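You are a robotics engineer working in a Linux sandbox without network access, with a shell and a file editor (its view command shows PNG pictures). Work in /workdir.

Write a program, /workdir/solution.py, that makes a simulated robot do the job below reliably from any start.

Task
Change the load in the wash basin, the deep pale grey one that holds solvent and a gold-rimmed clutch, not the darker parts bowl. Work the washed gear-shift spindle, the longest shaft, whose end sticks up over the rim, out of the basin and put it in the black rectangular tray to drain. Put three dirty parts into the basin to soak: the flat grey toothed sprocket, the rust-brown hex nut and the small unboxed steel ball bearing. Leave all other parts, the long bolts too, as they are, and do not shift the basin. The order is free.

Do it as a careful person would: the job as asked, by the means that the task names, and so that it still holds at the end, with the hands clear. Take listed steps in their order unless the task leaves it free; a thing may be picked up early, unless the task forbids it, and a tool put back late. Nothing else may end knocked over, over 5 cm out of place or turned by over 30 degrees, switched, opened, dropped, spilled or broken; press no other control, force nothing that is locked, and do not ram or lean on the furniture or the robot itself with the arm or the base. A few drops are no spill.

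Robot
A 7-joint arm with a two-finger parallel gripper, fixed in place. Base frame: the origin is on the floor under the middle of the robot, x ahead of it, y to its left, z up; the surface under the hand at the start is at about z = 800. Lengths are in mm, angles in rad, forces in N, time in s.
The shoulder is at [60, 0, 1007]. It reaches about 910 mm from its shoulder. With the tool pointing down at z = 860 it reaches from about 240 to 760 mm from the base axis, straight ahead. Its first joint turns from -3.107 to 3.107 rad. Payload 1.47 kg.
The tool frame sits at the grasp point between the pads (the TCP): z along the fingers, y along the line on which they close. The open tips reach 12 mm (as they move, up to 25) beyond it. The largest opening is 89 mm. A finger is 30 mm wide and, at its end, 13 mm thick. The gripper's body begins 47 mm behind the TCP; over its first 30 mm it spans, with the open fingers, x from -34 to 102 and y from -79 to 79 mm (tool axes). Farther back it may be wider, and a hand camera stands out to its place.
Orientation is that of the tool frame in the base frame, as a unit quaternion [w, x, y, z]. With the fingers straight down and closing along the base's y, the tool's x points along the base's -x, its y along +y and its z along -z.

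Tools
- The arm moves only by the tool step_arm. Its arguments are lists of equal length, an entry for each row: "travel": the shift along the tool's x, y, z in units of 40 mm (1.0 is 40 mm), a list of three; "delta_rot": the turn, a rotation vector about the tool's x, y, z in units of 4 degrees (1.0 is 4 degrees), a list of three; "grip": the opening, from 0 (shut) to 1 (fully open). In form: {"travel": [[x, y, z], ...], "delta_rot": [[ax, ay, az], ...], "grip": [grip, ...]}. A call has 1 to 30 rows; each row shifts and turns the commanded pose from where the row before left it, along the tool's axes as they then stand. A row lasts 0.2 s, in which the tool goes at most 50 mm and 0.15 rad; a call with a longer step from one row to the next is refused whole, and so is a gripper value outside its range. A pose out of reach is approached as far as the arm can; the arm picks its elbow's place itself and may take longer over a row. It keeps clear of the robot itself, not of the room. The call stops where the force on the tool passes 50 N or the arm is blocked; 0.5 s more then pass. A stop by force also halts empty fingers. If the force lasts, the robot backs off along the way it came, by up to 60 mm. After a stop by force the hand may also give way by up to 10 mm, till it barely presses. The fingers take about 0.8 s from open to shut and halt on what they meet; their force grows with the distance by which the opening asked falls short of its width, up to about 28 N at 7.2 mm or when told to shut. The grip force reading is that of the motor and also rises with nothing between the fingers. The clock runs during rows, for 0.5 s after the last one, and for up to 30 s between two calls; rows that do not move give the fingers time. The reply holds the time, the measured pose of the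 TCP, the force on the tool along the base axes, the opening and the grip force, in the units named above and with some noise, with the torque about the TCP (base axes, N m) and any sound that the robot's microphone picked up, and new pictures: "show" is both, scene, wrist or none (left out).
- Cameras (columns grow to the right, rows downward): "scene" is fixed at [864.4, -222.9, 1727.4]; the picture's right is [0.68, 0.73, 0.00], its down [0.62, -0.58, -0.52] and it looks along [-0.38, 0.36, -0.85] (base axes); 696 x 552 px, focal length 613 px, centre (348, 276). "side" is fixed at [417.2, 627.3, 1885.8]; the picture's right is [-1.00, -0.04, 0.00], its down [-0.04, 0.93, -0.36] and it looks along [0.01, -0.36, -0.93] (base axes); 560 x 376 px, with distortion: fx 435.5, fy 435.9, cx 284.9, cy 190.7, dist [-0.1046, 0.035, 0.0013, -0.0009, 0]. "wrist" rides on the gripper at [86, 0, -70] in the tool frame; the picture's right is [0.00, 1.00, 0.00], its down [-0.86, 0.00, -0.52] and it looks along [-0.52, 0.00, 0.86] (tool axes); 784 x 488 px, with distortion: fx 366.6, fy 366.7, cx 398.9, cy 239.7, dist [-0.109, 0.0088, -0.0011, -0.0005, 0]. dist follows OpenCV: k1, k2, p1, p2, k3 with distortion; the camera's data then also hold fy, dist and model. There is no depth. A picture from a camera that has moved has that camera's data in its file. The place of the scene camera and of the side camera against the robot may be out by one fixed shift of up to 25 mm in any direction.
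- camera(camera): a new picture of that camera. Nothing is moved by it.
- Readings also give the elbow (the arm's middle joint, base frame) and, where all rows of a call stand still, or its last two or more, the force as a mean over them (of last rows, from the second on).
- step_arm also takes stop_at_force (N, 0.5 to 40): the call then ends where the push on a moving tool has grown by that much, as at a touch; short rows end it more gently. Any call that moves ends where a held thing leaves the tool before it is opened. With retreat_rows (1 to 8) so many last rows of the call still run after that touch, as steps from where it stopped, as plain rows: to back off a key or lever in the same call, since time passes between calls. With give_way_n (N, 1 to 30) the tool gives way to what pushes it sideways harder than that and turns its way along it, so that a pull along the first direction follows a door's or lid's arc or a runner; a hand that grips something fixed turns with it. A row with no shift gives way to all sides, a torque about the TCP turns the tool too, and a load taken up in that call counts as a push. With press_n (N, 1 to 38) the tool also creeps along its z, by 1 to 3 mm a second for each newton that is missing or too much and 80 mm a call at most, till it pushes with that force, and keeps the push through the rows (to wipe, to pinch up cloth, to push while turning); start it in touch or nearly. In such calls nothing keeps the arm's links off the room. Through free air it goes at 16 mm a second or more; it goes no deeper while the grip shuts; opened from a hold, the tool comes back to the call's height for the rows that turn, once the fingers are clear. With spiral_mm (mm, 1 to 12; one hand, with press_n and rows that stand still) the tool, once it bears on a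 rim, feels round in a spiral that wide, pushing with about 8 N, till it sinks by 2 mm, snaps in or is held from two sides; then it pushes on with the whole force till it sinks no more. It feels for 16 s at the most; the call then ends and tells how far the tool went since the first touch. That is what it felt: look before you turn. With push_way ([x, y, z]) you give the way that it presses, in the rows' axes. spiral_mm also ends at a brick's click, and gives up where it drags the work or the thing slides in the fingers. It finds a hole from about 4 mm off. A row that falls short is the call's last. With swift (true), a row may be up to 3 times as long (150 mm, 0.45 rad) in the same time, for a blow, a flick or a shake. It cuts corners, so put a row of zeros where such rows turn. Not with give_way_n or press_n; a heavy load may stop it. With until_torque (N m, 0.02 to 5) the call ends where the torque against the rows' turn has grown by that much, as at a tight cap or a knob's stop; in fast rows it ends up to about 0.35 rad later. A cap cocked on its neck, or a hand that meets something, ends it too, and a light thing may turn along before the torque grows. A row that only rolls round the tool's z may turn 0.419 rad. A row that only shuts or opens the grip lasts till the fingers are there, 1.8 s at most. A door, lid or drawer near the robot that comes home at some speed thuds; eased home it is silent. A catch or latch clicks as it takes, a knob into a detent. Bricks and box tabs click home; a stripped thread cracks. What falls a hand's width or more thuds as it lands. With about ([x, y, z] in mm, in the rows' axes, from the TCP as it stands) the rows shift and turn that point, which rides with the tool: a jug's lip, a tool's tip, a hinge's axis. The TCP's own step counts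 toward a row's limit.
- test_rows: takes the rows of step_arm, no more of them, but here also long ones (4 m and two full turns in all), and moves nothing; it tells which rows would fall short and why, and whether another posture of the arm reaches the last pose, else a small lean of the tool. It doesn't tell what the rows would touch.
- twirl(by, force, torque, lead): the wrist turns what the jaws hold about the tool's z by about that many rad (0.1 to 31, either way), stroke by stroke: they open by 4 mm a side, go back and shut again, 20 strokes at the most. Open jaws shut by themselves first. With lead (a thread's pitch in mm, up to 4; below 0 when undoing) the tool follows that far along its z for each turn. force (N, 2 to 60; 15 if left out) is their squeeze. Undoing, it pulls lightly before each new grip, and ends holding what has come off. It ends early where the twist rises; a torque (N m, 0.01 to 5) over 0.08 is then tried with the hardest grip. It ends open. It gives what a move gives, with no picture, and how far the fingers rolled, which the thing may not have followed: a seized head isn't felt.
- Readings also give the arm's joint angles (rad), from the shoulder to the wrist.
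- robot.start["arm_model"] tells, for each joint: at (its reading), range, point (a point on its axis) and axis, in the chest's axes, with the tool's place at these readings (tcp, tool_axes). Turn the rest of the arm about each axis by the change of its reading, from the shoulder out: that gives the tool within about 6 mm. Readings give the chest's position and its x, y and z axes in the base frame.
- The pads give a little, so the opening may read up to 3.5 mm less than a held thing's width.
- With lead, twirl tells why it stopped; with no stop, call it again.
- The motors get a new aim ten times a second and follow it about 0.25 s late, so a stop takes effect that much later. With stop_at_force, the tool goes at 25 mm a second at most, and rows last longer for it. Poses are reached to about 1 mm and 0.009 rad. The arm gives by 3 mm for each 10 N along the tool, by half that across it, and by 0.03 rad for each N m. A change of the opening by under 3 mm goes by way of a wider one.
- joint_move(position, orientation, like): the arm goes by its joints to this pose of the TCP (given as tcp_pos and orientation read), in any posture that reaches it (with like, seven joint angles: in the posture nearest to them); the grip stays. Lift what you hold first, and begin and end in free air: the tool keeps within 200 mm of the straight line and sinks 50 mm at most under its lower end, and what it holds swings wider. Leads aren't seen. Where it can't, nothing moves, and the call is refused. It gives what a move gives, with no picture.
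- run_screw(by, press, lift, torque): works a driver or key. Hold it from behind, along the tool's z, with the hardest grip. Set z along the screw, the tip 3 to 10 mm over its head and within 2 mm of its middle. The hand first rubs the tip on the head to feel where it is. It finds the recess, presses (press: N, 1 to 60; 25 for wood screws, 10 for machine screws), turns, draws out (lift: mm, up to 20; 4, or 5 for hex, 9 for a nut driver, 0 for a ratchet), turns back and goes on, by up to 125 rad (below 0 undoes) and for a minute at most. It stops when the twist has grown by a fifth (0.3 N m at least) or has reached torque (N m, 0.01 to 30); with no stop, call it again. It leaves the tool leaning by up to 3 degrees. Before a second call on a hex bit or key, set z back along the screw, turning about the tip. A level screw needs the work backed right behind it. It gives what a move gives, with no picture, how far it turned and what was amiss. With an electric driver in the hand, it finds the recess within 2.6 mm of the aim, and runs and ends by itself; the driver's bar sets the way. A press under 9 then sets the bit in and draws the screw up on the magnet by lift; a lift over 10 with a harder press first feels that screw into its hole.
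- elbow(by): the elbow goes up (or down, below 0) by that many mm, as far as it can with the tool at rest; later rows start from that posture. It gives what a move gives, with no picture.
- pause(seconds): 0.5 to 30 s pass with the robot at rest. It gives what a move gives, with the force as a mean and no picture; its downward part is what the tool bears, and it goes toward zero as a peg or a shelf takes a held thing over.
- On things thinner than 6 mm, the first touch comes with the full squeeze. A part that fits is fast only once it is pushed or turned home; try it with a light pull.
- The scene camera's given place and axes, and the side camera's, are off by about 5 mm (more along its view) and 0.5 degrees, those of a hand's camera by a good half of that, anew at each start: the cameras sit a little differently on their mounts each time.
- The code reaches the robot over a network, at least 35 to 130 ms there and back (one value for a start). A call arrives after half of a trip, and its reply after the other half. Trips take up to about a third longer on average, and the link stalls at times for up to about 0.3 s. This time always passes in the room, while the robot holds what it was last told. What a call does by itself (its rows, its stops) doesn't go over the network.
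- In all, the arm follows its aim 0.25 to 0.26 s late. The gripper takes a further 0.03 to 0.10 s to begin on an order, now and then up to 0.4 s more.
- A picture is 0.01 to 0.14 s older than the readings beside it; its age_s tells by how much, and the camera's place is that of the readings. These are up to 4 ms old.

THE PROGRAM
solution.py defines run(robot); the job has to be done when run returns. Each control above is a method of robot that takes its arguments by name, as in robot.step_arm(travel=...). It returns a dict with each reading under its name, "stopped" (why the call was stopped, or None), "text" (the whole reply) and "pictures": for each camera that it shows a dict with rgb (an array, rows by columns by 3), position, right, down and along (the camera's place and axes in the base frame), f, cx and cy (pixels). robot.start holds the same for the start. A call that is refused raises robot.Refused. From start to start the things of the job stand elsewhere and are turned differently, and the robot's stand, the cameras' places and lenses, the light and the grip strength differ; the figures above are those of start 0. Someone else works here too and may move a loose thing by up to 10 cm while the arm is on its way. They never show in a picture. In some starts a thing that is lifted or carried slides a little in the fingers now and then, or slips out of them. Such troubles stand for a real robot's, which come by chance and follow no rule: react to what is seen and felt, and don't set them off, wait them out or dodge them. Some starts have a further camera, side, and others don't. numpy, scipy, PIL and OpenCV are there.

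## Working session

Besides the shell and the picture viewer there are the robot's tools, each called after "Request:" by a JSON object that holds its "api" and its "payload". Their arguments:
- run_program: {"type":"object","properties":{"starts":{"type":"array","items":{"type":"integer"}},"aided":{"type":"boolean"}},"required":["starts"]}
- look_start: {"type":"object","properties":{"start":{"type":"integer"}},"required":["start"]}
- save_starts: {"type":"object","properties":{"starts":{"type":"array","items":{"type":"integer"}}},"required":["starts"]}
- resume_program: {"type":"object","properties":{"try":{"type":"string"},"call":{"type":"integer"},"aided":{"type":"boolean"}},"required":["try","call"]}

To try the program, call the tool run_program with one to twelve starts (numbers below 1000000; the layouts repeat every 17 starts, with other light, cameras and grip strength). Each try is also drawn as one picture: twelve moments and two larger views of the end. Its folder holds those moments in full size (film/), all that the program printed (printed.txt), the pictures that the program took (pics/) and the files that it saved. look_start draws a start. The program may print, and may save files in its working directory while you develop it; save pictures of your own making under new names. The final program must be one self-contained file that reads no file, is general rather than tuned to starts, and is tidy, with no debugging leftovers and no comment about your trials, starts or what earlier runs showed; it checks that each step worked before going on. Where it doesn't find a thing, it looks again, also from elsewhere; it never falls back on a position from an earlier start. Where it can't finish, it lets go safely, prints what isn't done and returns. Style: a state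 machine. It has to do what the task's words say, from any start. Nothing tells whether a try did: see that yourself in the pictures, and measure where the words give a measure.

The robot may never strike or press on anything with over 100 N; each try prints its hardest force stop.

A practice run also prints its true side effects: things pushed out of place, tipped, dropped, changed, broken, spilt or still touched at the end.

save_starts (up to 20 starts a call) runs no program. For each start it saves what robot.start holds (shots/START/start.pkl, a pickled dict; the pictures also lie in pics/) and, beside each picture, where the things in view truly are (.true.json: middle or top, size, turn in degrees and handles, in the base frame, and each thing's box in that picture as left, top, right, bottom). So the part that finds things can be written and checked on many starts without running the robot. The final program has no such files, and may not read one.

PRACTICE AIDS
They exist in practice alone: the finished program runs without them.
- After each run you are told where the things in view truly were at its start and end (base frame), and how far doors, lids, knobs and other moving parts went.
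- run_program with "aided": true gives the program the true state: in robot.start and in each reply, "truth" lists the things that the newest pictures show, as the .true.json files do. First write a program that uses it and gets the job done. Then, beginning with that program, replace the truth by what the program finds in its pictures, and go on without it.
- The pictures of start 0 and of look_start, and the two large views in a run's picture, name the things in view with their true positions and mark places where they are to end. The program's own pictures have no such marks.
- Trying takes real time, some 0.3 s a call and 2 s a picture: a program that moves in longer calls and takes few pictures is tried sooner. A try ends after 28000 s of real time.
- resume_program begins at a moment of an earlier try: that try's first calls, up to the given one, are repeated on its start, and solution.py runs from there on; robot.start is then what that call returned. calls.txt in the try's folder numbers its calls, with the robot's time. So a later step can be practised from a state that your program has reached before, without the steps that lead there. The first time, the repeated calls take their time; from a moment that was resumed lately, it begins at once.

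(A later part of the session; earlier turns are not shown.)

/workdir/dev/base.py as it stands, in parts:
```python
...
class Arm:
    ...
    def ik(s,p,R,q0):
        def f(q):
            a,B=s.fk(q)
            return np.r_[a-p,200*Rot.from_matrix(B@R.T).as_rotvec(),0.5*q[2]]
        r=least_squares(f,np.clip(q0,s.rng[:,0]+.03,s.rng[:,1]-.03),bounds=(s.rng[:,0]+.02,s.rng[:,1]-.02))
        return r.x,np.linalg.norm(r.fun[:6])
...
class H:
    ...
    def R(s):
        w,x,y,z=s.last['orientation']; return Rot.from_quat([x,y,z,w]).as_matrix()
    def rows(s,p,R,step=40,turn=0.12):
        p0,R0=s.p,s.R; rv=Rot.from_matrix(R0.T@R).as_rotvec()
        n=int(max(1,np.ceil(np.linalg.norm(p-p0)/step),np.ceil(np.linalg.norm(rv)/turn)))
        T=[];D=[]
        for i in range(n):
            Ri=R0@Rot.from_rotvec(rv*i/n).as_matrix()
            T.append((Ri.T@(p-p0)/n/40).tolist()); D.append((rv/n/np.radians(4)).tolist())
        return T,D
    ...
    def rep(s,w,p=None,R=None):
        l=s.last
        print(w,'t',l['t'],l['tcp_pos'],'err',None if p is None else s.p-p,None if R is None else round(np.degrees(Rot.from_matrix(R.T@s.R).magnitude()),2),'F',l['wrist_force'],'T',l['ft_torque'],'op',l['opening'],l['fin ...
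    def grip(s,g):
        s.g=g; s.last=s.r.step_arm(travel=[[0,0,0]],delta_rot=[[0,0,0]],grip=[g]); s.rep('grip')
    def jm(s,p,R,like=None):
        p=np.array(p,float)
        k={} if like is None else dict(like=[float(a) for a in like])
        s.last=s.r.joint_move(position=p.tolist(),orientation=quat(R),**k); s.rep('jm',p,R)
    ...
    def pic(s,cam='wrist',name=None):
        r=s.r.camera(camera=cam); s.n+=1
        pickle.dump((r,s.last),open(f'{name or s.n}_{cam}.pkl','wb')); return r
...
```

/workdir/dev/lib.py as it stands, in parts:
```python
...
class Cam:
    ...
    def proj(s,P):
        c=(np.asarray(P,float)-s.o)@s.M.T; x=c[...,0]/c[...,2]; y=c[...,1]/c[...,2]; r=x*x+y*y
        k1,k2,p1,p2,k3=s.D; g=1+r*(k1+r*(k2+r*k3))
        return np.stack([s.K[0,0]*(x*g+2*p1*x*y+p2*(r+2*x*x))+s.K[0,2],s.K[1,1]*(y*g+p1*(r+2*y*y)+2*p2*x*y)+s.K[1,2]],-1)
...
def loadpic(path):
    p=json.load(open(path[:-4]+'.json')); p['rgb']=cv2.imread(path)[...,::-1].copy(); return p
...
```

View /workdir/dev/b.png

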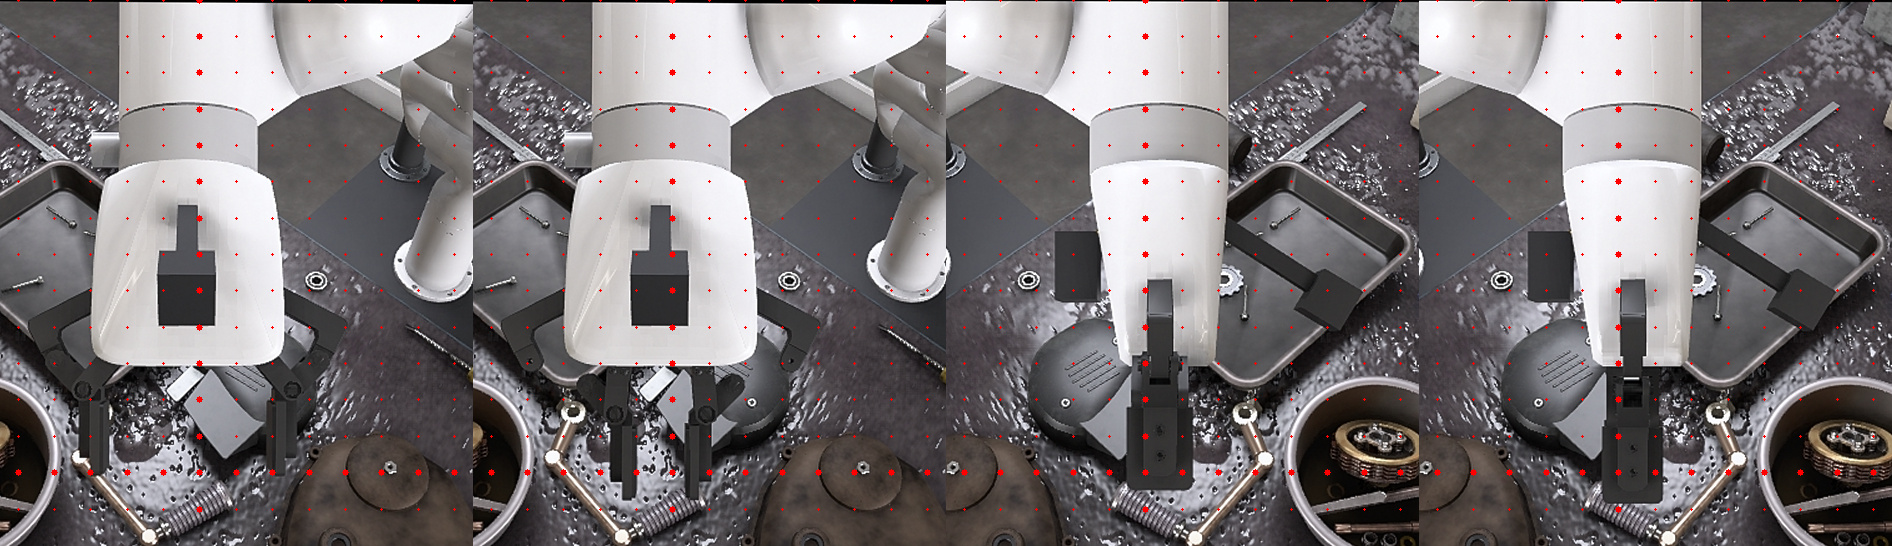

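View /workdir/dev/a.png

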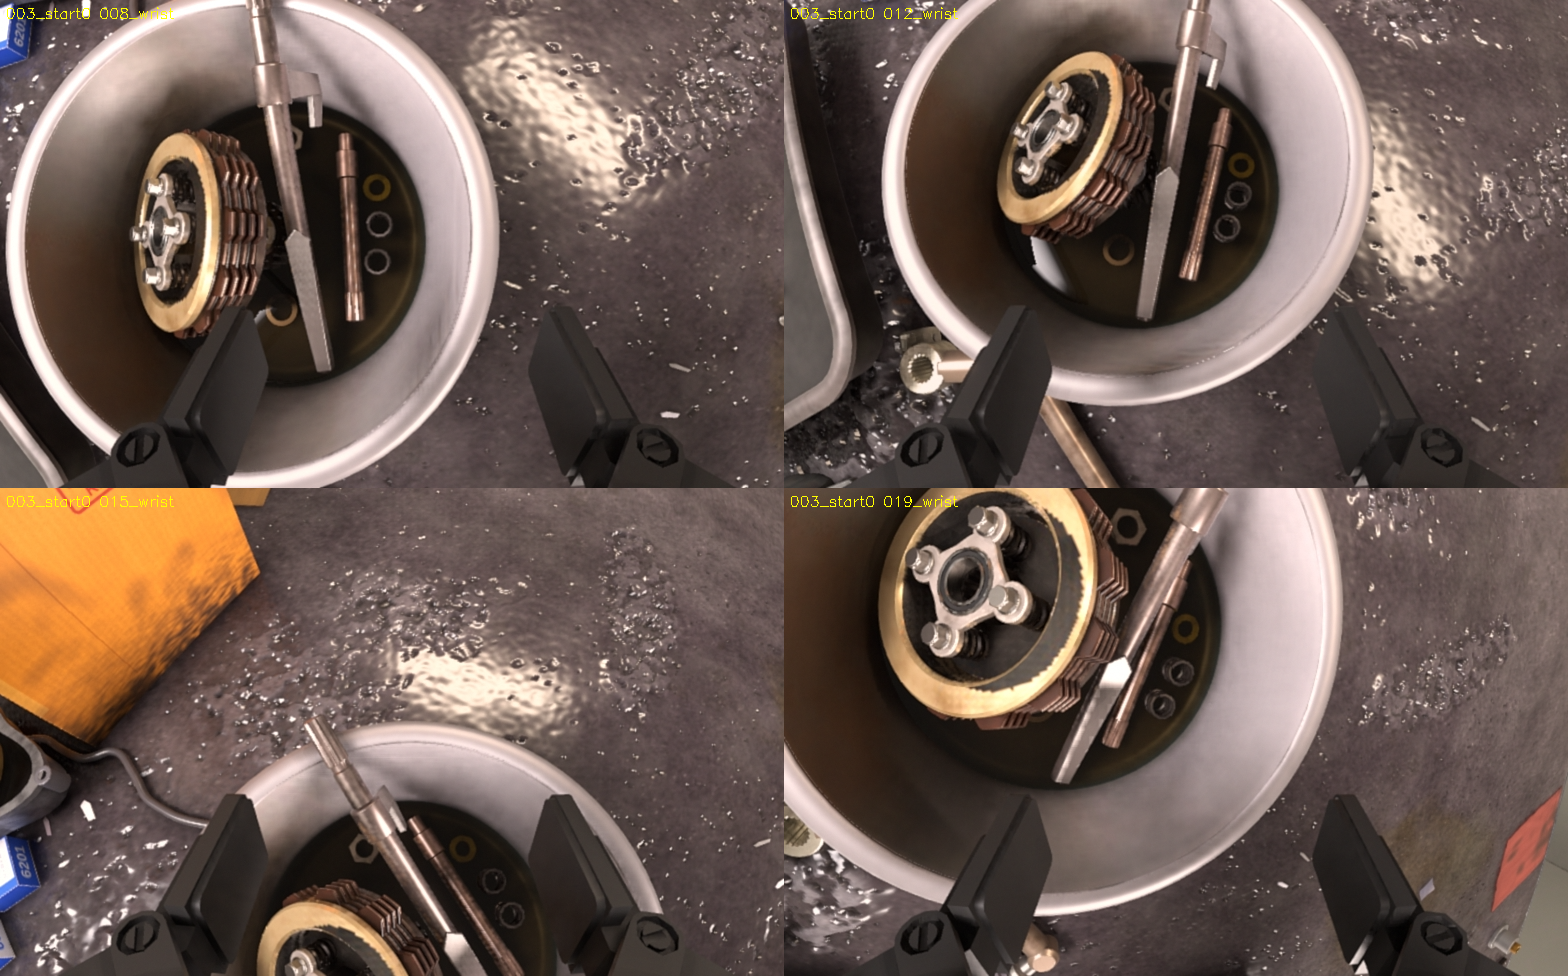

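```bash
cd /workdir; cat > dev/geo.py <<'EOF'
import numpy as np, sys
sys.path.insert(0,'/workdir/dev')
from scipy.spatial.transform import Rotation as Rot
from scipy.optimize import minimize
np.set_printoptions(precision=2,suppress=True,linewidth=200)
def ext(w): return 12+np.sqrt(55**2-(35.5-(89-w)/2)**2)-42
def box(x,y,z,s=7):
    g=[np.linspace(a,b,int(np.ceil(abs(b-a)/s))+1) for a,b in (x,y,z)]
    P=np.stack(np.meshgrid(*g,indexing='ij'),-1); m=np.ones(P.shape[:3],bool); m[1:-1,1:-1,1:-1]=False
    return P[m]
def hand(w):
    t=ext(w); h=w/2
    parts=[box((-16,16),(h,h+7),(t-45,t)),box((-11,11),(h+7,h+13),(t-45,t-8)),box((-15,15),(h,h+20),(t-54,t-40)),box((-13,13),(h+10,h+34),(t-68,t-52)),
           box((-7,7),(62,79),(-62,-42)),box((-7,7),(52,86),(-88,-60))]
    P=np.vstack(parts); P=np.vstack([P,P*[1,-1,1]])
    body=box((-1,1),(-53,53),(-150,-47),8)[:, :]
    B=box((-23,23),(-53,53),(-150,-47),8); B[:,0]*=1+(-47-B[:,2])/103*0.65
    return np.vstack([P,B,box((-57,-33),(-15,15),(-122,-80)),box((74,112),(-16,16),(-100,-64)),box((-40,40),(-40,40),(-260,-150),20)])
def cyl(P,c,ax,r,h):
    d=P-c; a=d@ax; rr=np.sqrt(np.maximum((d*d).sum(-1)-a*a,0)); q=np.stack([rr-r,np.abs(a)-h],-1)
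    return np.linalg.norm(np.maximum(q,0),axis=-1)+np.minimum(q.max(-1),0)
def seg2(q,a,b):
    a=np.array(a,float);b=np.array(b,float); t=np.clip((q-a)@(b-a)/((b-a)@(b-a)),0,1); return np.linalg.norm(q-a-t[...,None]*(b-a),axis=-1)
def basin(P):
    q=np.stack([np.hypot(P[...,0],P[...,1]),P[...,2]],-1)
    return np.minimum(np.minimum(seg2(q,(90,2),(111,88))-2,seg2(q,(114,87),(117,87))-5),P[...,2]-4)
ax=np.array([-.433,.418,.799])
def clutch(P): return np.minimum(cyl(P,np.array([-26,29,49.]),ax,55,15.5),cyl(P,np.array([-26,29,49.])+ax*12,ax,28,13))
Z=np.array([0,0,1.])
def small(P):
    return np.min([cyl(P,np.array([36,-56,16.]),Z,8,12),cyl(P,np.array([53,-41,16.]),Z,8,12),cyl(P,np.array([-3,7,21.]),Z,21,17),cyl(P,np.array([39,-26,10.]),np.array([.669,.743,0]),7,61)],0)
def reach(p,z):
    c=p-247*z-np.array([60,0,1007.]); a=c@z; r=np.linalg.norm(c-a*z)
    return 649-np.hypot(a,r-76)
def frame(az,t,roll):
    return Rot.from_euler('ZYZ',[az,-t,-roll]).as_matrix()@np.diag([1,-1,-1.])
if __name__=='__main__':
    b0=np.array([-41,-80,6.]); top=np.array([94,77,102.]); u=(top-b0)/np.linalg.norm(top-b0); n=np.cross(Z,u); n/=np.linalg.norm(n); up=np.cross(u,n)
    for B in [(804,156),(804,206),(804,256),(854,206),(854,256)]:
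      B=np.array([*B,800.]); H=hand(32)
      for s in (140,150,160,172,185,200):
        best=[]
        for pit in range(-5,60,3):
          for ro in range(-10,50,4):
            z0=-up*np.cos(np.radians(ro))-n*np.sin(np.radians(ro)); y=np.cross(z0,u)
            z=z0*np.cos(np.radians(pit))+u*np.sin(np.radians(pit)); R=np.c_[np.cross(y,z),y,z]
            p=b0+u*s-z*13
            re=reach(p+B,z)
            if re<5: continue
            P=p+H@R.T; c=min(basin(P).min(),clutch(P).min())
            best.append((round(min(c,12)-pit*.1-abs(ro)*.03,1),round(c,1),pit,ro,round(re)))
        print(B[:2],s,[tuple(map(float,b)) for b in sorted(best)[::-1][:2]])
EOF
python3 dev/geo.py
```

```text
[804. 156.] 140 [(-12.6, -12.4, 1.0, 2.0, 6.0), (-13.0, -13.0, -2.0, 6.0, 7.0)]
[804. 156.] 150 [(-7.2, -7.3, -5.0, 14.0, 9.0), (-7.3, -7.2, -2.0, 10.0, 9.0)]
[804. 156.] 160 [(-0.0, -0.0, -5.0, 18.0, 9.0), (-0.2, 0.0, -2.0, 14.0, 11.0)]
[804. 156.] 172 [(6.6, 6.7, -5.0, 22.0, 7.0), (6.4, 6.7, -2.0, 18.0, 9.0)]
[804. 156.] 185 [(1.7, 4.5, 22.0, 18.0, 55.0), (1.7, 4.1, 19.0, 18.0, 51.0)]
[804. 156.] 200 [(-4.6, -3.5, 7.0, 14.0, 6.0), (-4.6, -3.7, -2.0, 34.0, 9.0)]
[804. 206.] 140 [(-13.1, -12.3, 7.0, -2.0, 5.0), (-13.5, -13.1, 4.0, 2.0, 6.0)]
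[804. 206.] 150 [(-7.9, -7.7, -2.0, 14.0, 6.0), (-8.0, -7.6, 1.0, 10.0, 8.0)]
[804. 206.] 160 [(-1.2, -0.8, -2.0, 18.0, 5.0), (-1.3, -0.7, 1.0, 14.0, 8.0)]
[804. 206.] 172 [(4.4, 5.0, 1.0, 18.0, 5.0), (4.0, 4.8, 4.0, 14.0, 7.0)]
[804. 206.] 185 [(1.7, 4.5, 22.0, 18.0, 44.0), (1.7, 4.1, 19.0, 18.0, 39.0)]
[804. 206.] 200 [(-5.0, -2.0, 25.0, 14.0, 32.0), (-5.1, -2.5, 25.0, -2.0, 5.0)]
[804. 256.] 140 [(-14.0, -13.2, 4.0, 14.0, 18.0), (-14.1, -13.4, 1.0, 18.0, 15.0)]
[804. 256.] 150 [(-9.5, -7.9, 16.0, -2.0, 12.0), (-9.6, -7.6, 19.0, -6.0, 10.0)]
[804. 256.] 160 [(-3.8, -2.8, 4.0, 18.0, 8.0), (-3.9, -2.8, 7.0, 14.0, 10.0)]
[804. 256.] 172 [(0.7, 1.9, 7.0, 18.0, 6.0), (0.3, 2.3, 19.0, 2.0, 10.0)]
[804. 256.] 185 [(1.7, 4.5, 22.0, 18.0, 29.0), (1.7, 4.1, 19.0, 18.0, 24.0)]
[804. 256.] 200 [(-5.0, -2.0, 25.0, 14.0, 17.0), (-5.2, -1.8, 31.0, 10.0, 21.0)]
[854. 206.] 140 [(-16.2, -14.2, 16.0, 14.0, 12.0), (-16.2, -14.9, 4.0, 30.0, 7.0)]
[854. 206.] 150 [(-14.1, -12.1, 16.0, 14.0, 5.0), (-14.1, -12.2, 13.0, 18.0, 5.0)]
[854. 206.] 160 [(-11.2, -9.3, 10.0, 30.0, 6.0), (-11.3, -9.2, 13.0, 26.0, 8.0)]
[854. 206.] 172 [(-6.3, -4.0, 13.0, 34.0, 5.0), (-6.4, -4.0, 13.0, 38.0, 7.0)]
[854. 206.] 185 [(-2.1, 1.1, 22.0, 34.0, 8.0), (-2.1, 1.0, 22.0, 30.0, 6.0)]
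[854. 206.] 200 []
[854. 256.] 140 [(-17.1, -15.0, 10.0, 38.0, 9.0), (-17.2, -15.2, 10.0, 34.0, 8.0)]
[854. 256.] 150 [(-17.0, -14.4, 19.0, 22.0, 7.0), (-17.0, -14.5, 13.0, 38.0, 7.0)]
[854. 256.] 160 [(-15.9, -13.1, 19.0, 30.0, 6.0), (-16.3, -13.3, 22.0, 26.0, 7.0)]
[854. 256.] 172 [(-12.8, -9.1, 28.0, 30.0, 5.0), (-13.2, -9.3, 31.0, 26.0, 5.0)]
[854. 256.] 185 []
[854. 256.] 200 []
```

```bash
cd /workdir; python3 - <<'EOF'
import sys; sys.path.insert(0,'dev')
from lib import *
from scipy.optimize import least_squares
from scipy.spatial.transform import Rotation as Rot
# sub-pixel measurement of the gold ring, the rim and the wall foot from all wrist views
F=[f'runs/002_start0/pics/{n}_wrist.png' for n in ('005','007','009','012')]+[f'runs/003_start0/pics/{n}_wrist.png' for n in ('005','008','012','015','019')]
C=[Cam(loadpic(f)) for f in F]
from scipy.ndimage import map_coordinates as mc
def ring(c,ax,r,n=120):
    e1=np.cross(ax,[1,0,0]); e1/=np.linalg.norm(e1); e2=np.cross(ax,e1); t=np.linspace(0,2*np.pi,n,endpoint=False)[:,None]
    return c+r*(np.cos(t)*e1+np.sin(t)*e2)
ims=[]
ax=np.array([-.433,.418,.799]); off=np.array([-2.5,-.6,-3])
for c in C[:9]:
    im=cv2.resize(c.img,None,fx=2,fy=2,interpolation=cv2.INTER_CUBIC)
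    B=np.array([804,206,800.])+off; Z=np.array([0,0,1.])
    a=B+[29.1,-.9,59.7]; u=np.array([.582,.693,.426])
    for P,col in [(ring(B+[-26,29,49]+15.5*ax,ax,51),(0,255,0)),(ring(B+[-26,29,49]-15.5*ax,ax,55),(0,255,255)),(ring(B+87*Z,Z,121.5),(255,0,0)),(ring(B+88*Z,Z,110),(255,0,0)),(ring(B+12*Z,Z,92),(255,0,255)),(a+np.arange(-115,116,10)[:,None]*u,(255,255,0))]:
        for p in c.proj(P): cv2.circle(im,tuple(np.round(p*2+.5).astype(int)),1,col,-1)
    p=c.proj(B+60*Z)*2; ims.append(cv2.getRectSubPix(im,(900,900),tuple(p)))
cv2.imwrite('dev/a.png',np.vstack([np.hstack([ims[0],ims[2]]),np.hstack([ims[5],ims[3]])])[...,::-1])
EOF
```

```text
(no output)
```

View /workdir/dev/a.png

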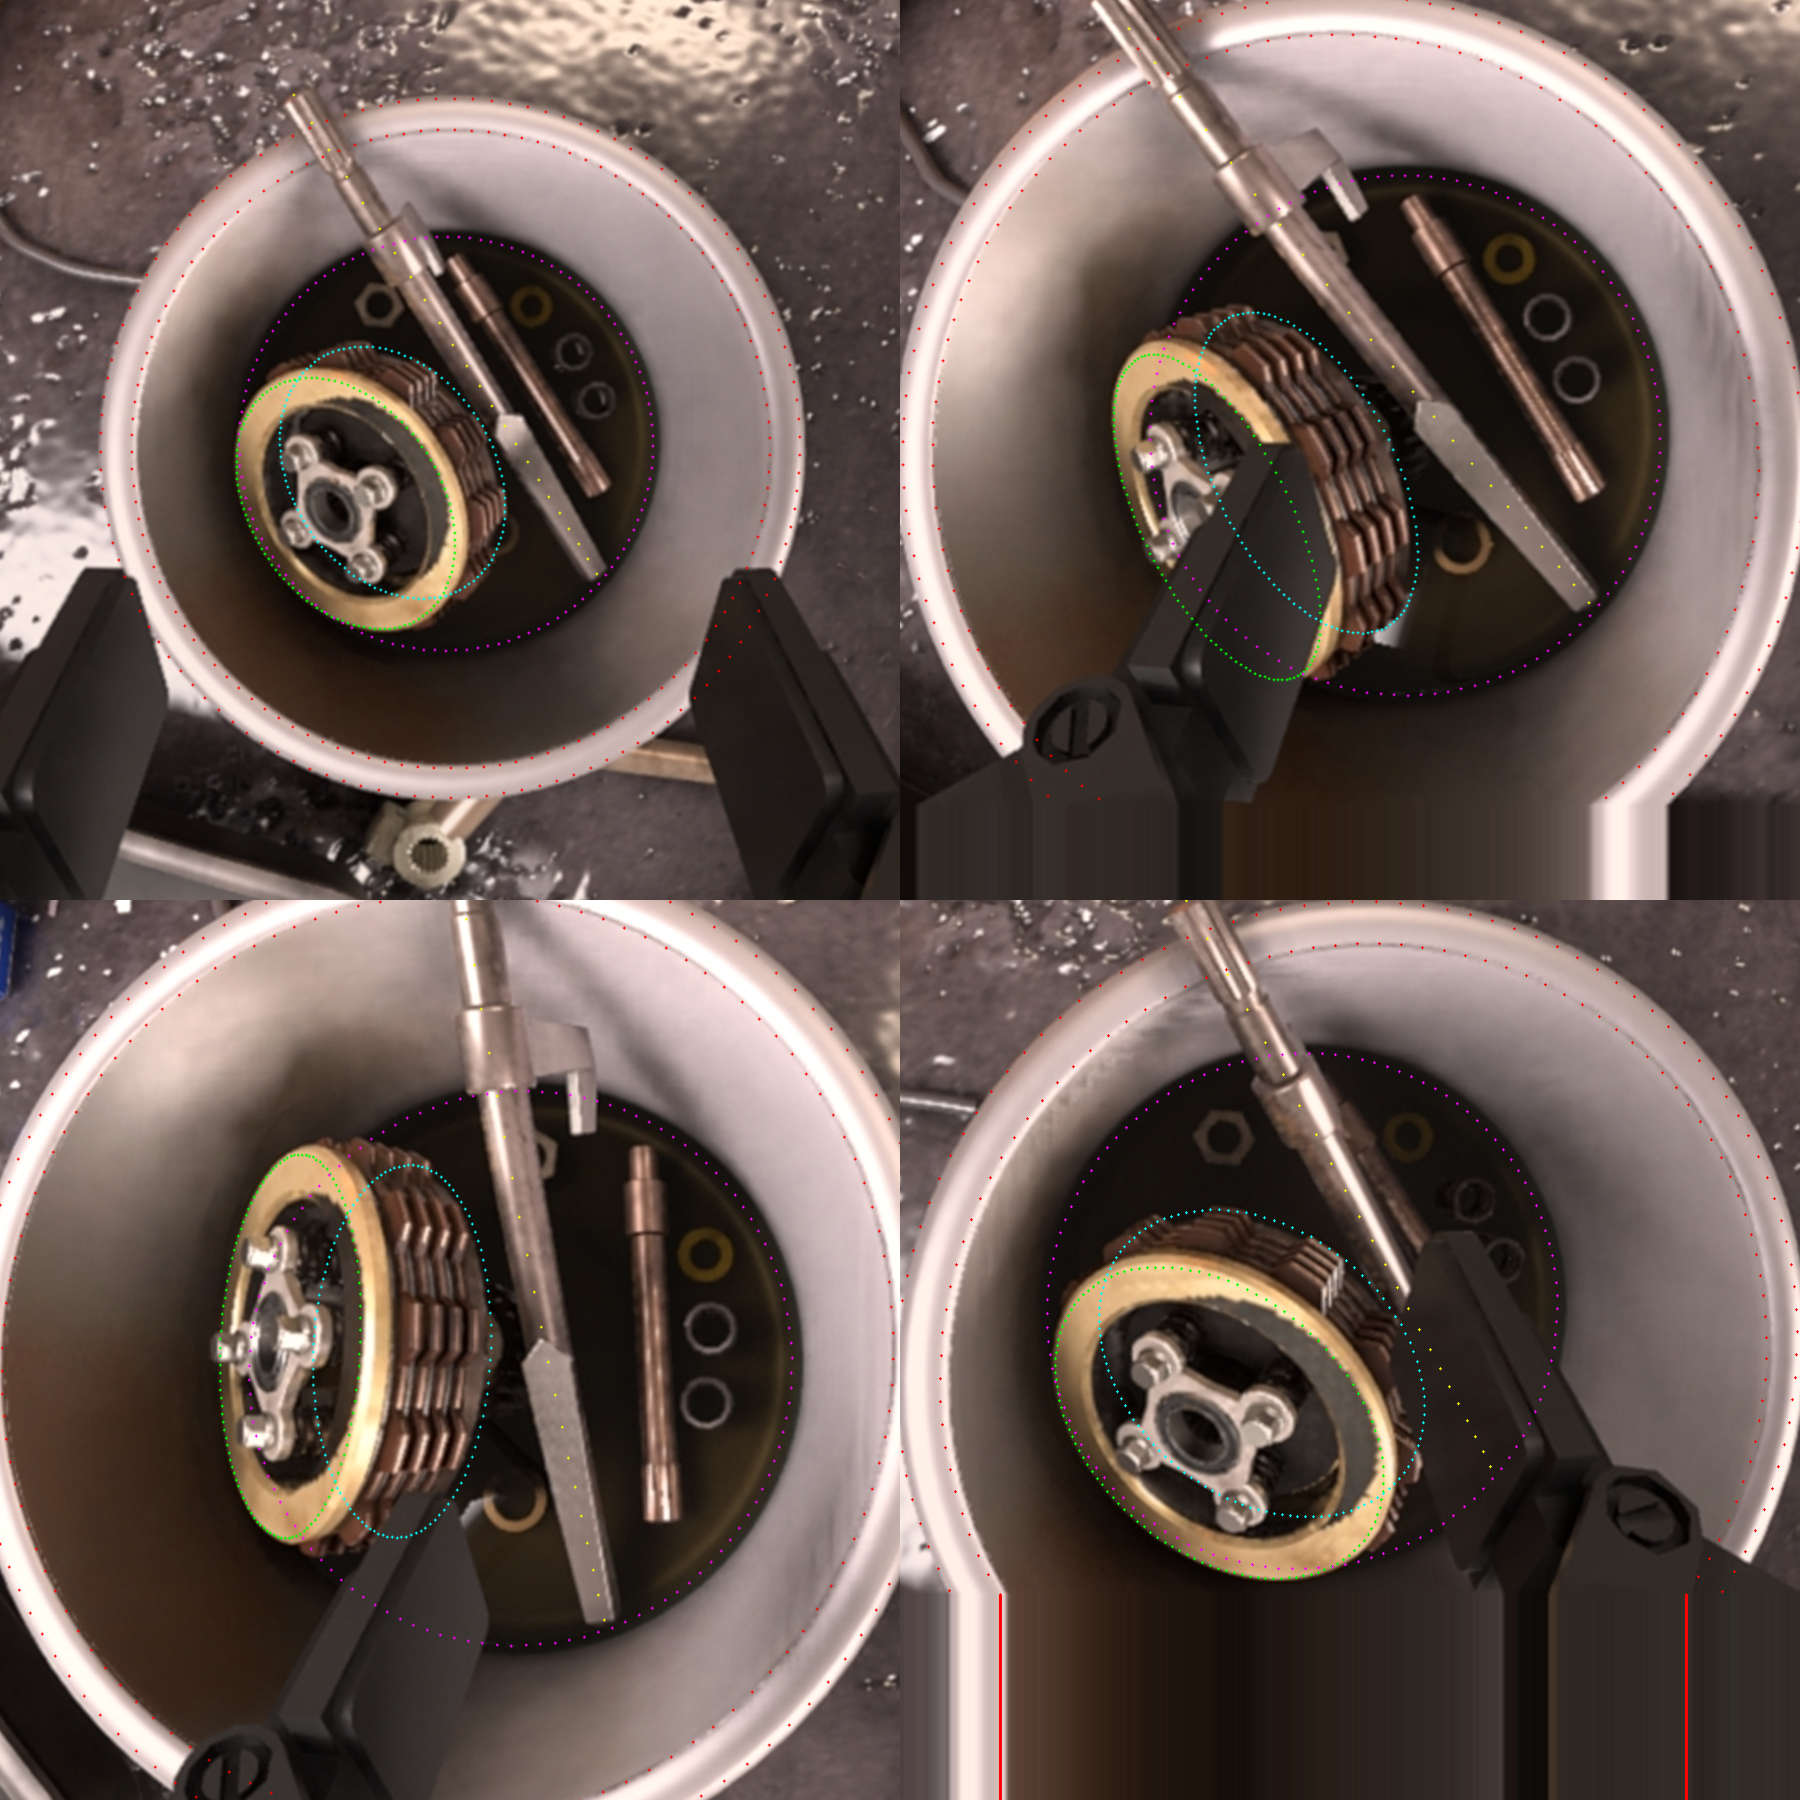

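```bash
cd /workdir; cat > dev/geo2.py <<'EOF'
from geo import *
import geo
HULL=True
def hand(w):
    t=ext(w); h=w/2; P=[]
    for d in np.arange(0,69,5.):
        out=(6.5+d*.45) if HULL else np.interp(d,[0,7,8,40,54,61,68],[6.5,6.5,13,13,30,34,30])
        inn=max(0,d-48)*1.0
        for x in (-15,-8,0,8,15): P+= [(x,h+inn,t-d)]
        for x in (-1,-.5,0,.5,1): P+=[(x*11,h+out,t-d),(x*15,h+out*.5,t-d)]
    P=np.vstack([P,box((-7,7),(62,79),(-62,-42)),box((-7,7),(52,86),(-88,-60))]); P=np.vstack([P,P*[1,-1,1]])
    B=box((-23,23),(-53,53),(-150,-47),8); B[:,0]*=1+(-47-B[:,2])/103*0.65
    return np.vstack([P,B,box((-57,-33),(-15,15),(-122,-80)),box((74,112),(-16,16),(-100,-64)),box((-40,40),(-40,40),(-260,-150),20)])
cc=np.array([-26,29,49.])
def clutch(P): return np.min([cyl(P,cc-4.5*ax,ax,55,11),cyl(P,cc,ax,52,13),cyl(P,cc+ax*12,ax,28,13)],0)
if __name__=='__main__':
    u=np.array([.582,.693,.426]); u/=np.linalg.norm(u); b0=np.array([29.1,-.9,59.7])-115*u;  n=np.cross(Z,u); n/=np.linalg.norm(n); up=np.cross(u,n)
    rng=np.random.default_rng(0)
    for HULL in (True,False):
     for B in [(804,156),(804,256),(854,206),(854,256)]:
      B=np.array([*B,800.]); H=hand(28)
      for yawmax in (0.01,8):
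        def pose(v):
            s,dep,pit,ro,ya=v
            z0=-up*np.cos(ro/57.3)-n*np.sin(ro/57.3); y=np.cross(z0,u)
            z=z0*np.cos(pit/57.3)+u*np.sin(pit/57.3); R=np.c_[np.cross(y,z),y,z]@Rot.from_euler('z',ya/57.3).as_matrix()
            return b0+u*s-z*dep,R
        def ev(v):
            p,R=pose(v); P=p+H@R.T; return basin(P).min(),clutch(P).min(),reach(p+B,R[:,2])
        def f(v):
            a,b,c=ev(v); return -min(a,b,c+2,9)+.03*abs(v[2])+.01*abs(v[3])+.03*abs(v[0]-168)
        from scipy.optimize import differential_evolution as de
        r=de(f,[(140,200),(10,17),(-10,50),(-20,50),(-yawmax,yawmax)],seed=0,maxiter=60,popsize=10,polish=False)
        print(HULL,B[:2],r.x,np.array(ev(r.x)),pose(r.x)[1][:,2])
EOF
cd dev; time python3 geo2.py
```

```text
True [804. 156.] [167.55  10.49   0.29  12.94   0.  ] [12.67  9.32  7.44] [ 0.44  0.18 -0.88]
True [804. 156.] [167.94  16.32   0.21  12.04   4.26] [16.72 12.07  7.06] [ 0.43  0.19 -0.88]
True [804. 256.] [169.04  16.35   5.37  19.4    0.  ] [17.16  9.02  7.02] [ 0.56  0.16 -0.81]
True [804. 256.] [167.83  16.16   2.73  25.3    7.66] [17.51  9.93  7.12] [ 0.6   0.05 -0.8 ]
True [854. 206.] [179.43  16.72  17.18  31.3   -0.  ] [9.59 9.   7.03] [ 0.78  0.15 -0.61]
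True [854. 206.] [174.91  16.99  15.78  30.04   7.62] [11.78  9.09  7.45] [ 0.76  0.15 -0.64]
True [854. 256.] [178.81  17.    26.72  28.76   0.  ] [13.19  3.62  1.62] [ 0.81  0.29 -0.52]
True [854. 256.] [178.25  16.97  26.64  31.88   7.96] [10.12  5.08  3.09] [ 0.83  0.25 -0.5 ]
False [804. 156.] [168.09  11.46  -0.01  13.28   0.  ] [12.99 11.81  7.24] [ 0.44  0.17 -0.88]
False [804. 156.] [168.12  16.99   0.14  15.49  -5.77] [16.33  9.88 14.45] [ 0.47  0.14 -0.87]
False [804. 256.] [168.03  16.44   3.2   24.95  -0.  ] [18.72  9.29  8.18] [ 0.6   0.06 -0.8 ]
False [804. 256.] [167.88  13.49   3.69  23.9    0.66] [16.53  9.35  7.02] [ 0.6   0.08 -0.8 ]
False [854. 206.] [177.21  16.81  17.45  28.53  -0.01] [12.9   9.17  7.  ] [ 0.75  0.19 -0.63]
False [854. 206.] [172.02  16.83  17.62  24.45   7.95] [16.79  9.03  7.25] [ 0.72  0.24 -0.66]
False [854. 256.] [175.61  16.97  26.51  25.37   0.01] [16.21  4.09  2.09] [ 0.77  0.33 -0.54]
False [854. 256.] [177.3   17.    27.04  30.19   7.96] [12.7   5.52  3.52] [ 0.82  0.28 -0.5 ]
real	1m4.156s
user	1m3.693s
sys	0m0.104s
```

```bash
cd /workdir/dev; cat > geo3.py <<'EOF'
from geo2 import *
import geo2
from scipy.optimize import differential_evolution as de
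for B in [(804,206),(854,206)]:
  B=np.array([*B,800.])
  for name,D in (('spr',60),('brg',32)):
    H=hand(D+6); t=np.linspace(0,6.28,16)
    part=np.c_[D/2*np.cos(t),D/2*np.sin(t),t*0+ext(D)+1]
    H=np.vstack([H,part])
    for xy in [(-35,-42),(-15,-50),(0,-35),(20,-15),(45,10),(60,35),(35,62)]:
        def ev(v):
            h,az,ti,ro=v; R=frame(az/57.3,ti/57.3,ro/57.3); p=np.array([*xy,h])-R[:,2]*ext(D); P=p+H@R.T
            return basin(P).min(),clutch(P).min(),small(P).min(),reach(p+B,R[:,2])
        def f(v):
            a,b,c,d=ev(v); return v[0]+10*(max(0,4-min(a,b,d))+max(0,1-c))
        r=de(f,[(4,120),(-60,100),(0,70),(-120,120)],seed=0,maxiter=40,popsize=10,polish=False)
        print(B[:2],name,xy,r.x,np.array(ev(r.x)))
EOF
time python3 geo3.py
```

```text
[804. 206.] spr (-35, -42) [64.41 73.   37.4  10.5 ] [ 4.18  4.   36.19 59.37]
[804. 206.] spr (-15, -50) [43.91  4.41  7.1  99.17] [4.49 7.87 9.73 4.92]
[804. 206.] spr (0, -35) [70.67 81.47 47.94  3.34] [ 4.78  4.   27.42  8.68]
[804. 206.] spr (20, -15) [92.73 69.59 34.91 24.23] [24.58  4.01 42.07  4.59]
[804. 206.] spr (45, 10) [34.63 46.16 30.17 65.89] [ 3.96  3.83  1.15 11.9 ]
[804. 206.] spr (60, 35) [39.67 56.32 40.89 63.74] [5.88 4.26 1.49 4.12]
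[804. 206.] spr (35, 62) [ 94.66   3.66  27.74 -82.29] [12.11  4.17 45.85  6.26]
[804. 206.] brg (-35, -42) [55.16 74.14 35.06  8.49] [ 4.02  4.05 33.79 54.5 ]
[804. 206.] brg (-15, -50) [29.74 63.55 11.22 -7.42] [ 3.97  4.02 10.84  5.65]
[804. 206.] brg (0, -35) [ 66.16  81.08  39.81 -19.36] [ 3.99  4.   33.83  4.74]
[804. 206.] brg (20, -15) [83.22 66.74 30.89 79.54] [ 7.91  4.03 36.98  4.4 ]
[804. 206.] brg (45, 10) [28.18 50.97 30.14 86.61] [4.77 4.03 1.02 7.09]
[804. 206.] brg (60, 35) [36.41 56.76 40.56 70.52] [7.5  4.01 7.18 4.21]
[804. 206.] brg (35, 62) [ 72.93   1.86  40.86 -27.78] [ 7.23  4.05 41.48 52.48]
[854. 206.] spr (-35, -42) [64.97 73.53 36.75 10.28] [ 4.84  4.08 36.97  7.3 ]
[854. 206.] spr (-15, -50) [62.01 62.08 36.78 -4.73] [ 4.09  4.13 31.09 15.59]
[854. 206.] spr (0, -35) [77.83 68.85 53.52 -4.76] [ 4.93  4.09 34.16  5.11]
[854. 206.] spr (20, -15) [99.43 53.31 41.32 29.93] [24.35  4.27 43.61  4.11]
[854. 206.] spr (45, 10) [50.78 32.98 40.27 51.03] [4.49 4.   4.19 5.55]
[854. 206.] spr (60, 35) [62.3  16.94 44.8   5.  ] [10.89  4.05 27.36  4.2 ]
[854. 206.] spr (35, 62) [85.7  29.04 66.13 -2.29] [ 4.    4.17 38.84 47.07]
[854. 206.] brg (-35, -42) [55.08 73.91 35.22  8.75] [ 4.04  4.03 33.71  5.52]
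[854. 206.] brg (-15, -50) [52.36 -5.64 18.56 58.47] [ 4.15  4.67 22.32  4.26]
[854. 206.] brg (0, -35) [ 73.28  50.51  30.4  -68.31] [ 4.19  4.04 35.7   6.02]
[854. 206.] brg (20, -15) [ 87.9  -22.42  51.11  17.17] [23.65  4.16 35.88 36.52]
[854. 206.] brg (45, 10) [59.47 38.46 41.11 55.94] [ 4.04  4.06 13.1   4.  ]
[854. 206.] brg (60, 35) [60.4  22.55 44.13 15.51] [17.88  4.3  31.86  4.12]
[854. 206.] brg (35, 62) [72.44 26.38 39.75 -8.64] [13.37  4.09 39.92  7.54]
real	3m5.700s
user	3m2.968s
sys	0m0.112s
```

```bash
cd /workdir; cat > dev/proto.py <<'EOF'
Z=np.array([0,0,1.])
def ext(w): return 12+np.sqrt(55**2-(35.5-(89-w)/2)**2)-42
def frame(az,t,roll): return Rot.from_euler('ZYZ',[az,-t,-roll],degrees=True).as_matrix()@np.diag([1,-1,-1.])
def reach(p,z):
    c=p-247*z-np.array([60,0,1007.]); a=c@z; r=np.linalg.norm(c-a*z)
    return 649-np.hypot(a,r-76)
class G(H):
    def go(s,p,R=None,g=None,step=35,**k):
        p=np.array(p,float); R=s.R if R is None else R
        if g is not None: s.g=g
        T,D=s.rows(p,R,step); T+=[[0,0,0]]*2; D+=[[0,0,0]]*2
        for i in range(0,len(T),30):
            s.last=s.r.step_arm(travel=T[i:i+30],delta_rot=D[i:i+30],grip=[s.g]*len(T[i:i+30]),**k)
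            if s.last['stopped']: break
        s.rep('go',p,R); return s.last
    def look(s,name,cam='wrist'):
        r=s.pic(cam,f'{s.n:02d}{name}')
        for t in r['truth']:
            k=t['name']
            if k in JOB:
                if k in s.th and np.abs(np.subtract(s.th[k]['centre'],t['centre'])).max()>1.5: print('   MOVED',k,s.th[k]['centre'],t['centre'],t['yaw'],t['tilt'])
                s.th[k]=t
    def c(s,k): return np.array(s.th[k]['centre'])
JOB=('gear-shift spindle','drain tray','front sprocket','wash basin','rusty nut','worn ball bearing')
def run(robot):
    h=G(robot); S=robot.start; h.th={t['name']:t for t in S['truth']}
    b=h.c('wash basin'); b[2]=800; az=np.degrees(np.arctan2(b[1],b[0]-60))
    p=np.array([450,200,1100.]); R=frame(25,10,0)
    q,e=h.arm.ik(p,R,[.4,.3,0,2,0,1,0]); h.jm(p,R,q); h.look('survey')
    h.go([350,70,1000],frame(0,15,0)); h.look('near')
    t=h.c('drain tray')
    h.go([t[0]-10,t[1]-50,1020],frame(0,28,0)); h.look('tray')
    h.go([t[0]-10,t[1]+50,1020],frame(0,28,0)); h.look('tray')
    for d,ti in (((-50,50,200),35),((-30,0,220),35),((10,-60,190),42)):
        h.go(b+d,frame(az,ti,0)); h.look('basin')
    # spindle
    u=np.array([.582,.693,.426]); u/=np.linalg.norm(u); n=np.cross(Z,u); n/=np.linalg.norm(n); up=np.cross(u,n)
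    b0=h.c('gear-shift spindle')-15.5*np.array([.574,-.006,-.819])-115*u
    s,dep,pit,ro=(177,16.5,17.5,30) if b[0]>830 else (168,15,5,20)
    z0=-up*np.cos(ro/57.3)-n*np.sin(ro/57.3); y=np.cross(z0,u); z=z0*np.cos(pit/57.3)+u*np.sin(pit/57.3); R=np.c_[np.cross(y,z),y,z]
    g=b0+u*s; p=g-z*dep
    h.go(p-z*70,R,g=30/89); h.look('pre')
    h.go(p-z*25,R); h.look('pre2')
    h.go(p,R,step=5,stop_at_force=4); h.look('at')
    h.grip(0); h.look('gripped')
    h.go(p-n*8+Z*6,R,step=3); h.look('off')
    h.go(p-n*15+Z*50-np.array([20,0,0]),R,step=8); h.look('up')
    h.go(p-n*15+Z*120-np.array([60,0,0]),R,step=15); h.look('up2'); h.look('up2','scene')
    # to the tray
    ut=R.T@u; arm=R.T@np.array([.574,-.006,-.819])
    yaw=np.radians(117); U=np.array([np.cos(yaw),np.sin(yaw),0]); U[2]=U[0]*.063; U/=np.linalg.norm(U); N=np.cross(Z,U); N/=np.linalg.norm(N); UP=np.cross(U,N)
    A=-UP*np.cos(np.radians(45))-N*np.sin(np.radians(45))
    R2=Rot.align_vectors([U,A],[ut,arm])[0].as_matrix(); print('tool z',R2[:,2])
    mid=t+[40,-12,0]; mid[2]=813+30
    p2=mid+U*(s-115)-R2[:,2]*dep
    h.go([p2[0],p2[1],980],R2); h.look('over')
    h.go(p2+Z*15,R2,step=15); h.look('low')
    h.go(p2-Z*25,R2,step=4,stop_at_force=2); h.look('touch')
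    h.grip(34/89); h.look('rel')
    h.go(h.p-h.R[:,2]*40+Z*20,step=10); h.look('after')
    h.go([t[0]-10,t[1]-50,1020],frame(0,28,0),g=1); h.look('tray')
    for name,D,th,rel in (('front sprocket',58,7,((-35,-42),65,73.5,37,10)),('rusty nut',21,12,((60,30),60,22,44,15)),('worn ball bearing',32,9,((40,8),60,38,41,56))):
        for tries in range(3):
            c=h.c(name); yaw=0 if name!='worn ball bearing' else np.degrees(np.arctan2(c[1],c[0]-60))
            R=frame(yaw,3.6 if name!='worn ball bearing' else -5 if np.hypot(*c[:2])<245 else 0,0); z=R[:,2]
            w=D+16
            h.go([c[0]+10,c[1],960],R,g=1); h.look('above')
            c=h.c(name); h.go(c-z*70,R,g=w/89); h.look('close')
            c=h.c(name); floor=c+z*th/2
            h.go(floor-z*(ext(w)+8),R,step=15)
            h.go(floor-z*(ext(w)-5),R,step=3,stop_at_force=3); print('touch at',(floor-h.p)@z-ext(w), h.last['text'].split('\n')[:2])
            h.go(h.p-z*(ext(D)-ext(w)+1.5),R)
            h.grip(0); h.go(h.p+Z*25,step=8); h.look('held')
            h.go([c[0],c[1],930],step=20)
            if h.last['opening']>D-6: break
        xy,hh,a,ti,ro=rel; R=frame(a,ti,ro); p=b+[*xy,hh]-R[:,2]*ext(D)
        h.go([600,t[1]-80,950],frame(20,20,0))
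        h.go(p+[-15,0,75],R); h.look('overbasin')
        h.go(p,R,step=8,stop_at_force=3); h.look('inbasin')
        h.grip((D+6)/89); print(h.last['text'].split('\n')[-3:])
        h.go(p+[-15,0,75],R,step=15)
        h.go(b+(-30,0,220),frame(az,35,0),g=1); h.look('basin')
        h.go([600,t[1]-80,1000],frame(20,20,0))
    h.go(b+(10,-60,190),frame(az,42,0)); h.look('basin')
    h.go([450,200,1100.],frame(25,10,0)); h.look('survey')
EOF
cat dev/base.py dev/proto.py > solution.py
```

```text
(no output)
```

Request:
{"api": "run_program", "payload": {"starts": [0], "aided": true}}

```text
start 0: the program ran to its end; ended at 144 s after 108 calls; force stops 0; side effects: none; picture: runs/004_start0/film.png
truly, at the start (base frame, mm): gear-shift spindle middle [842.0, 205.0, 847.0], turned 50.0 degrees; drain tray middle [492.0, 350.0, 833.0], turned 180.0 degrees; front sprocket middle [451.0, 304.0, 812.0], turned -178.0 degrees; wash basin middle [804.0, 206.0, 846.0], turned 90.0 degrees; rusty nut middle [444.0, 220.0, 814.0], turned -178.0 degrees; worn ball bearing middle [252.0, 98.0, 804.0], turned -90.0 degrees; sprocket cover middle [468.0, 51.0, 825.0], turned 90.0 degrees; worn ball bearing inner race middle [252.0, 98.0, 804.0], turned to 0.0 degrees (shut 0.0, open 360.0); long flange bolt middle [502.0, 296.0, 816.0], turned -51.0 degrees; long flange bolt middle [417.0, 384.0, 811.0], turned -110.0 degrees; kick-start lever boss middle [634.0, 164.0, 811.0], turned to -0.0 degrees (shut 0.0, open -95.0); kick-start lever middle [647.0, 51.0, 815.0], turned 90.0 degrees; clutch cover middle [510.0, -202.0, 842.0], turned 90.0 degrees; long flange bolt middle [562.0, 397.0, 820.0], turned -156.0 degrees; flat screwdriver middle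 [225.0, -150.0, 815.0], turned 92.0 degrees; long flange bolt middle [433.0, 461.0, 812.0], turned -92.0 degrees
truly, at the end (base frame, mm): gear-shift spindle middle [551.0, 353.0, 818.0], turned 122.0 degrees; drain tray middle [494.0, 353.0, 833.0], turned 180.0 degrees; front sprocket middle [768.0, 159.0, 809.0], turned -92.0 degrees; wash basin middle [806.0, 205.0, 846.0], turned 90.0 degrees; rusty nut middle [855.0, 218.0, 810.0], turned -171.0 degrees; worn ball bearing middle [839.0, 210.0, 816.0], turned -156.0 degrees; long flange bolt middle [503.0, 299.0, 818.0], turned -51.0 degrees; sprocket cover middle [468.0, 51.0, 825.0], turned 90.0 degrees; long flange bolt middle [418.0, 387.0, 813.0], turned -110.0 degrees; kick-start lever boss middle [634.0, 164.0, 811.0], turned to -0.0 degrees (shut 0.0, open -95.0); long flange bolt middle [580.0, 405.0, 815.0], turned -161.0 degrees; long flange bolt middle [434.0, 464.0, 811.0], turned -92.0 degrees; clutch bolt middle [755.0, 224.0, 861.0], turned 134.0 degrees; clutch pack spring middle [759.0, 220.0, 852.0], turned 133.0 degrees; kick-start lever middle [647.0, 51.0, 815.0], turned 90.0 degrees; clutch bolt middle [758.0, 254.0, 848.0], turned 134.0 degrees
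truly, parts that move: worn ball bearing inner race turns from 0 (shut) to 360 (open) degrees: 0 at the start, -0.8 to 0 on the way, -0.8 at the end; kick-start lever boss turns from 0 (shut) to -95 (open) degrees: -0 at the start, -0 to -0 on the way, -0 at the end; caliper slider slides from 0 (shut) to 150 (open) mm: -0 at the start, -0 to -0 on the way, -0 at the end; bearing box lid turns from 0 (shut) to 150 (open) degrees: -0 at the start, -0 to -0 on the way, -0 at the end; bearing box lid turns from 0 (shut) to 150 (open) degrees: -0 at the start, -0 to -0 on the way, -0 at the end; bearing box lid turns from 0 (shut) to 150 (open) degrees: -0 at the start, -0 to -0 on the way, -0 at the end
o t 119.4 [253.3, 98.1, 850.4] err [-0.2  0.7 -0.8] 0.0 F [0.6, -0.4, -0.5] T [0.03, 0.03, -0.01] op 31.9 27.6 [0.129, -0.873, 0.421, 3.039, 0.394, 0.962, -0.291] None
   MOVED worn ball bearing [252.0, 98.0, 804.0] [252.0, 98.0, 829.0] -90.0 0
go t 121.4 [252.7, 97.1, 931.5] err [ 0.7 -0.9  1.5] 0.26 F [-0.2, -0.5, 0.1] T [0.03, 0.02, 0.01] op 31.9 28.0 [0.096, -1.011, 0.326, 2.859, 0.286, 1.276, -0.283] None
go t 124.8 [597.4, 273.4, 950.9] err [-2.6  3.4  0.9] 0.35 F [-0.4, -0.3, 0.0] T [0.03, 0.0, 0.01] op 31.9 27.6 [-0.066, 0.281, 0.592, 1.904, -0.319, 0.681, 0.342] None
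go t 127.2 [816.2, 202.4, 949.0] err [-0.11 -1.68 -4.53] 0.17 F [-0.1, -0.5, 0.6] T [-0.02, -0.02, 0.0] op 31.9 28.0 [-0.161, 0.813, 0.546, 1.321, -0.072, 0.447, 0.469] None
   MOVED worn ball bearing [252.0, 98.0, 829.0] [826.0, 212.0, 932.0] -135.0 41
go t 130.7 [830.1, 203.6, 895.8] err [-1.21 -0.48 17.27] 0.65 F [1.5, -0.6, 1.0] T [0.0, -0.03, -0.02] op 31.9 28.2 [-0.127, 0.932, 0.518, 1.272, -0.079, 0.37, 0.447] stopped in row 10: the force on the tool changed by as much as was asked; the commanded pose now lies on the row's line, as far along as the tool got
   MOVED worn ball bearing [826.0, 212.0, 932.0] [841.0, 214.0, 877.0] -138.0 41
grip t 131.9 [828.9, 204.4, 894.9] err None None F [-0.1, -0.2, -0.6] T [-0.02, 0.01, 0.01] op 37.7 0.1 [-0.122, 0.929, 0.511, 1.272, -0.082, 0.377, 0.454] None
["joints allow a turn about the tool's z of: [3.142, -4.014]", 'chest position: [-0.1, 0.0, 1007.0]', 'chest axes: [[1.0, 0.0, 0.0], [0.0, 1.0, 0.0], [0.0, 0.0, 1.0]]']
go t 133.7 [816.5, 203.4, 951.4] err [ 0.19 -0.68 -2.13] 0.47 F [0.0, -1.1, 0.9] T [-0.02, -0.02, 0.03] op 37.7 0.0 [-0.154, 0.812, 0.539, 1.312, -0.052, 0.457, 0.463] None
go t 135.9 [774.6, 205.5, 1021.2] err [ 0.6 -0.5  1.2] 0.41 F [1.2, 0.6, 0.2] T [0.04, -0.03, -0.03] op 88.6 0.0 [-0.035, 0.564, 0.419, 1.412, -0.375, 0.613, 0.234] None
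   MOVED worn ball bearing [841.0, 214.0, 877.0] [839.0, 210.0, 816.0] -156.0 31
go t 138.2 [599.7, 270.7, 999.5] err [-0.3  0.7 -0.5] 0.39 F [-0.5, -0.6, -0.5] T [0.02, 0.02, -0.02] op 88.6 0.1 [-0.014, 0.216, 0.532, 1.831, -0.22, 0.785, 0.262] None
go t 140.8 [813.0, 143.1, 990.6] err [-1.  -2.9  0.6] 0.29 F [0.2, -0.4, -0.1] T [0.05, 0.02, -0.03] op 88.6 0.0 [-0.143, 0.637, 0.408, 1.463, -0.356, 0.368, 0.11] None
go t 144.2 [451.6, 204.9, 1099.1] err [ 1.6  4.9 -0.9] 0.67 F [-0.2, 0.7, 0.4] T [0.04, -0.02, -0.02] op 88.6 0.1 [-0.241, -0.335, 0.607, 1.981, 0.209, 1.267, -0.115] None
```

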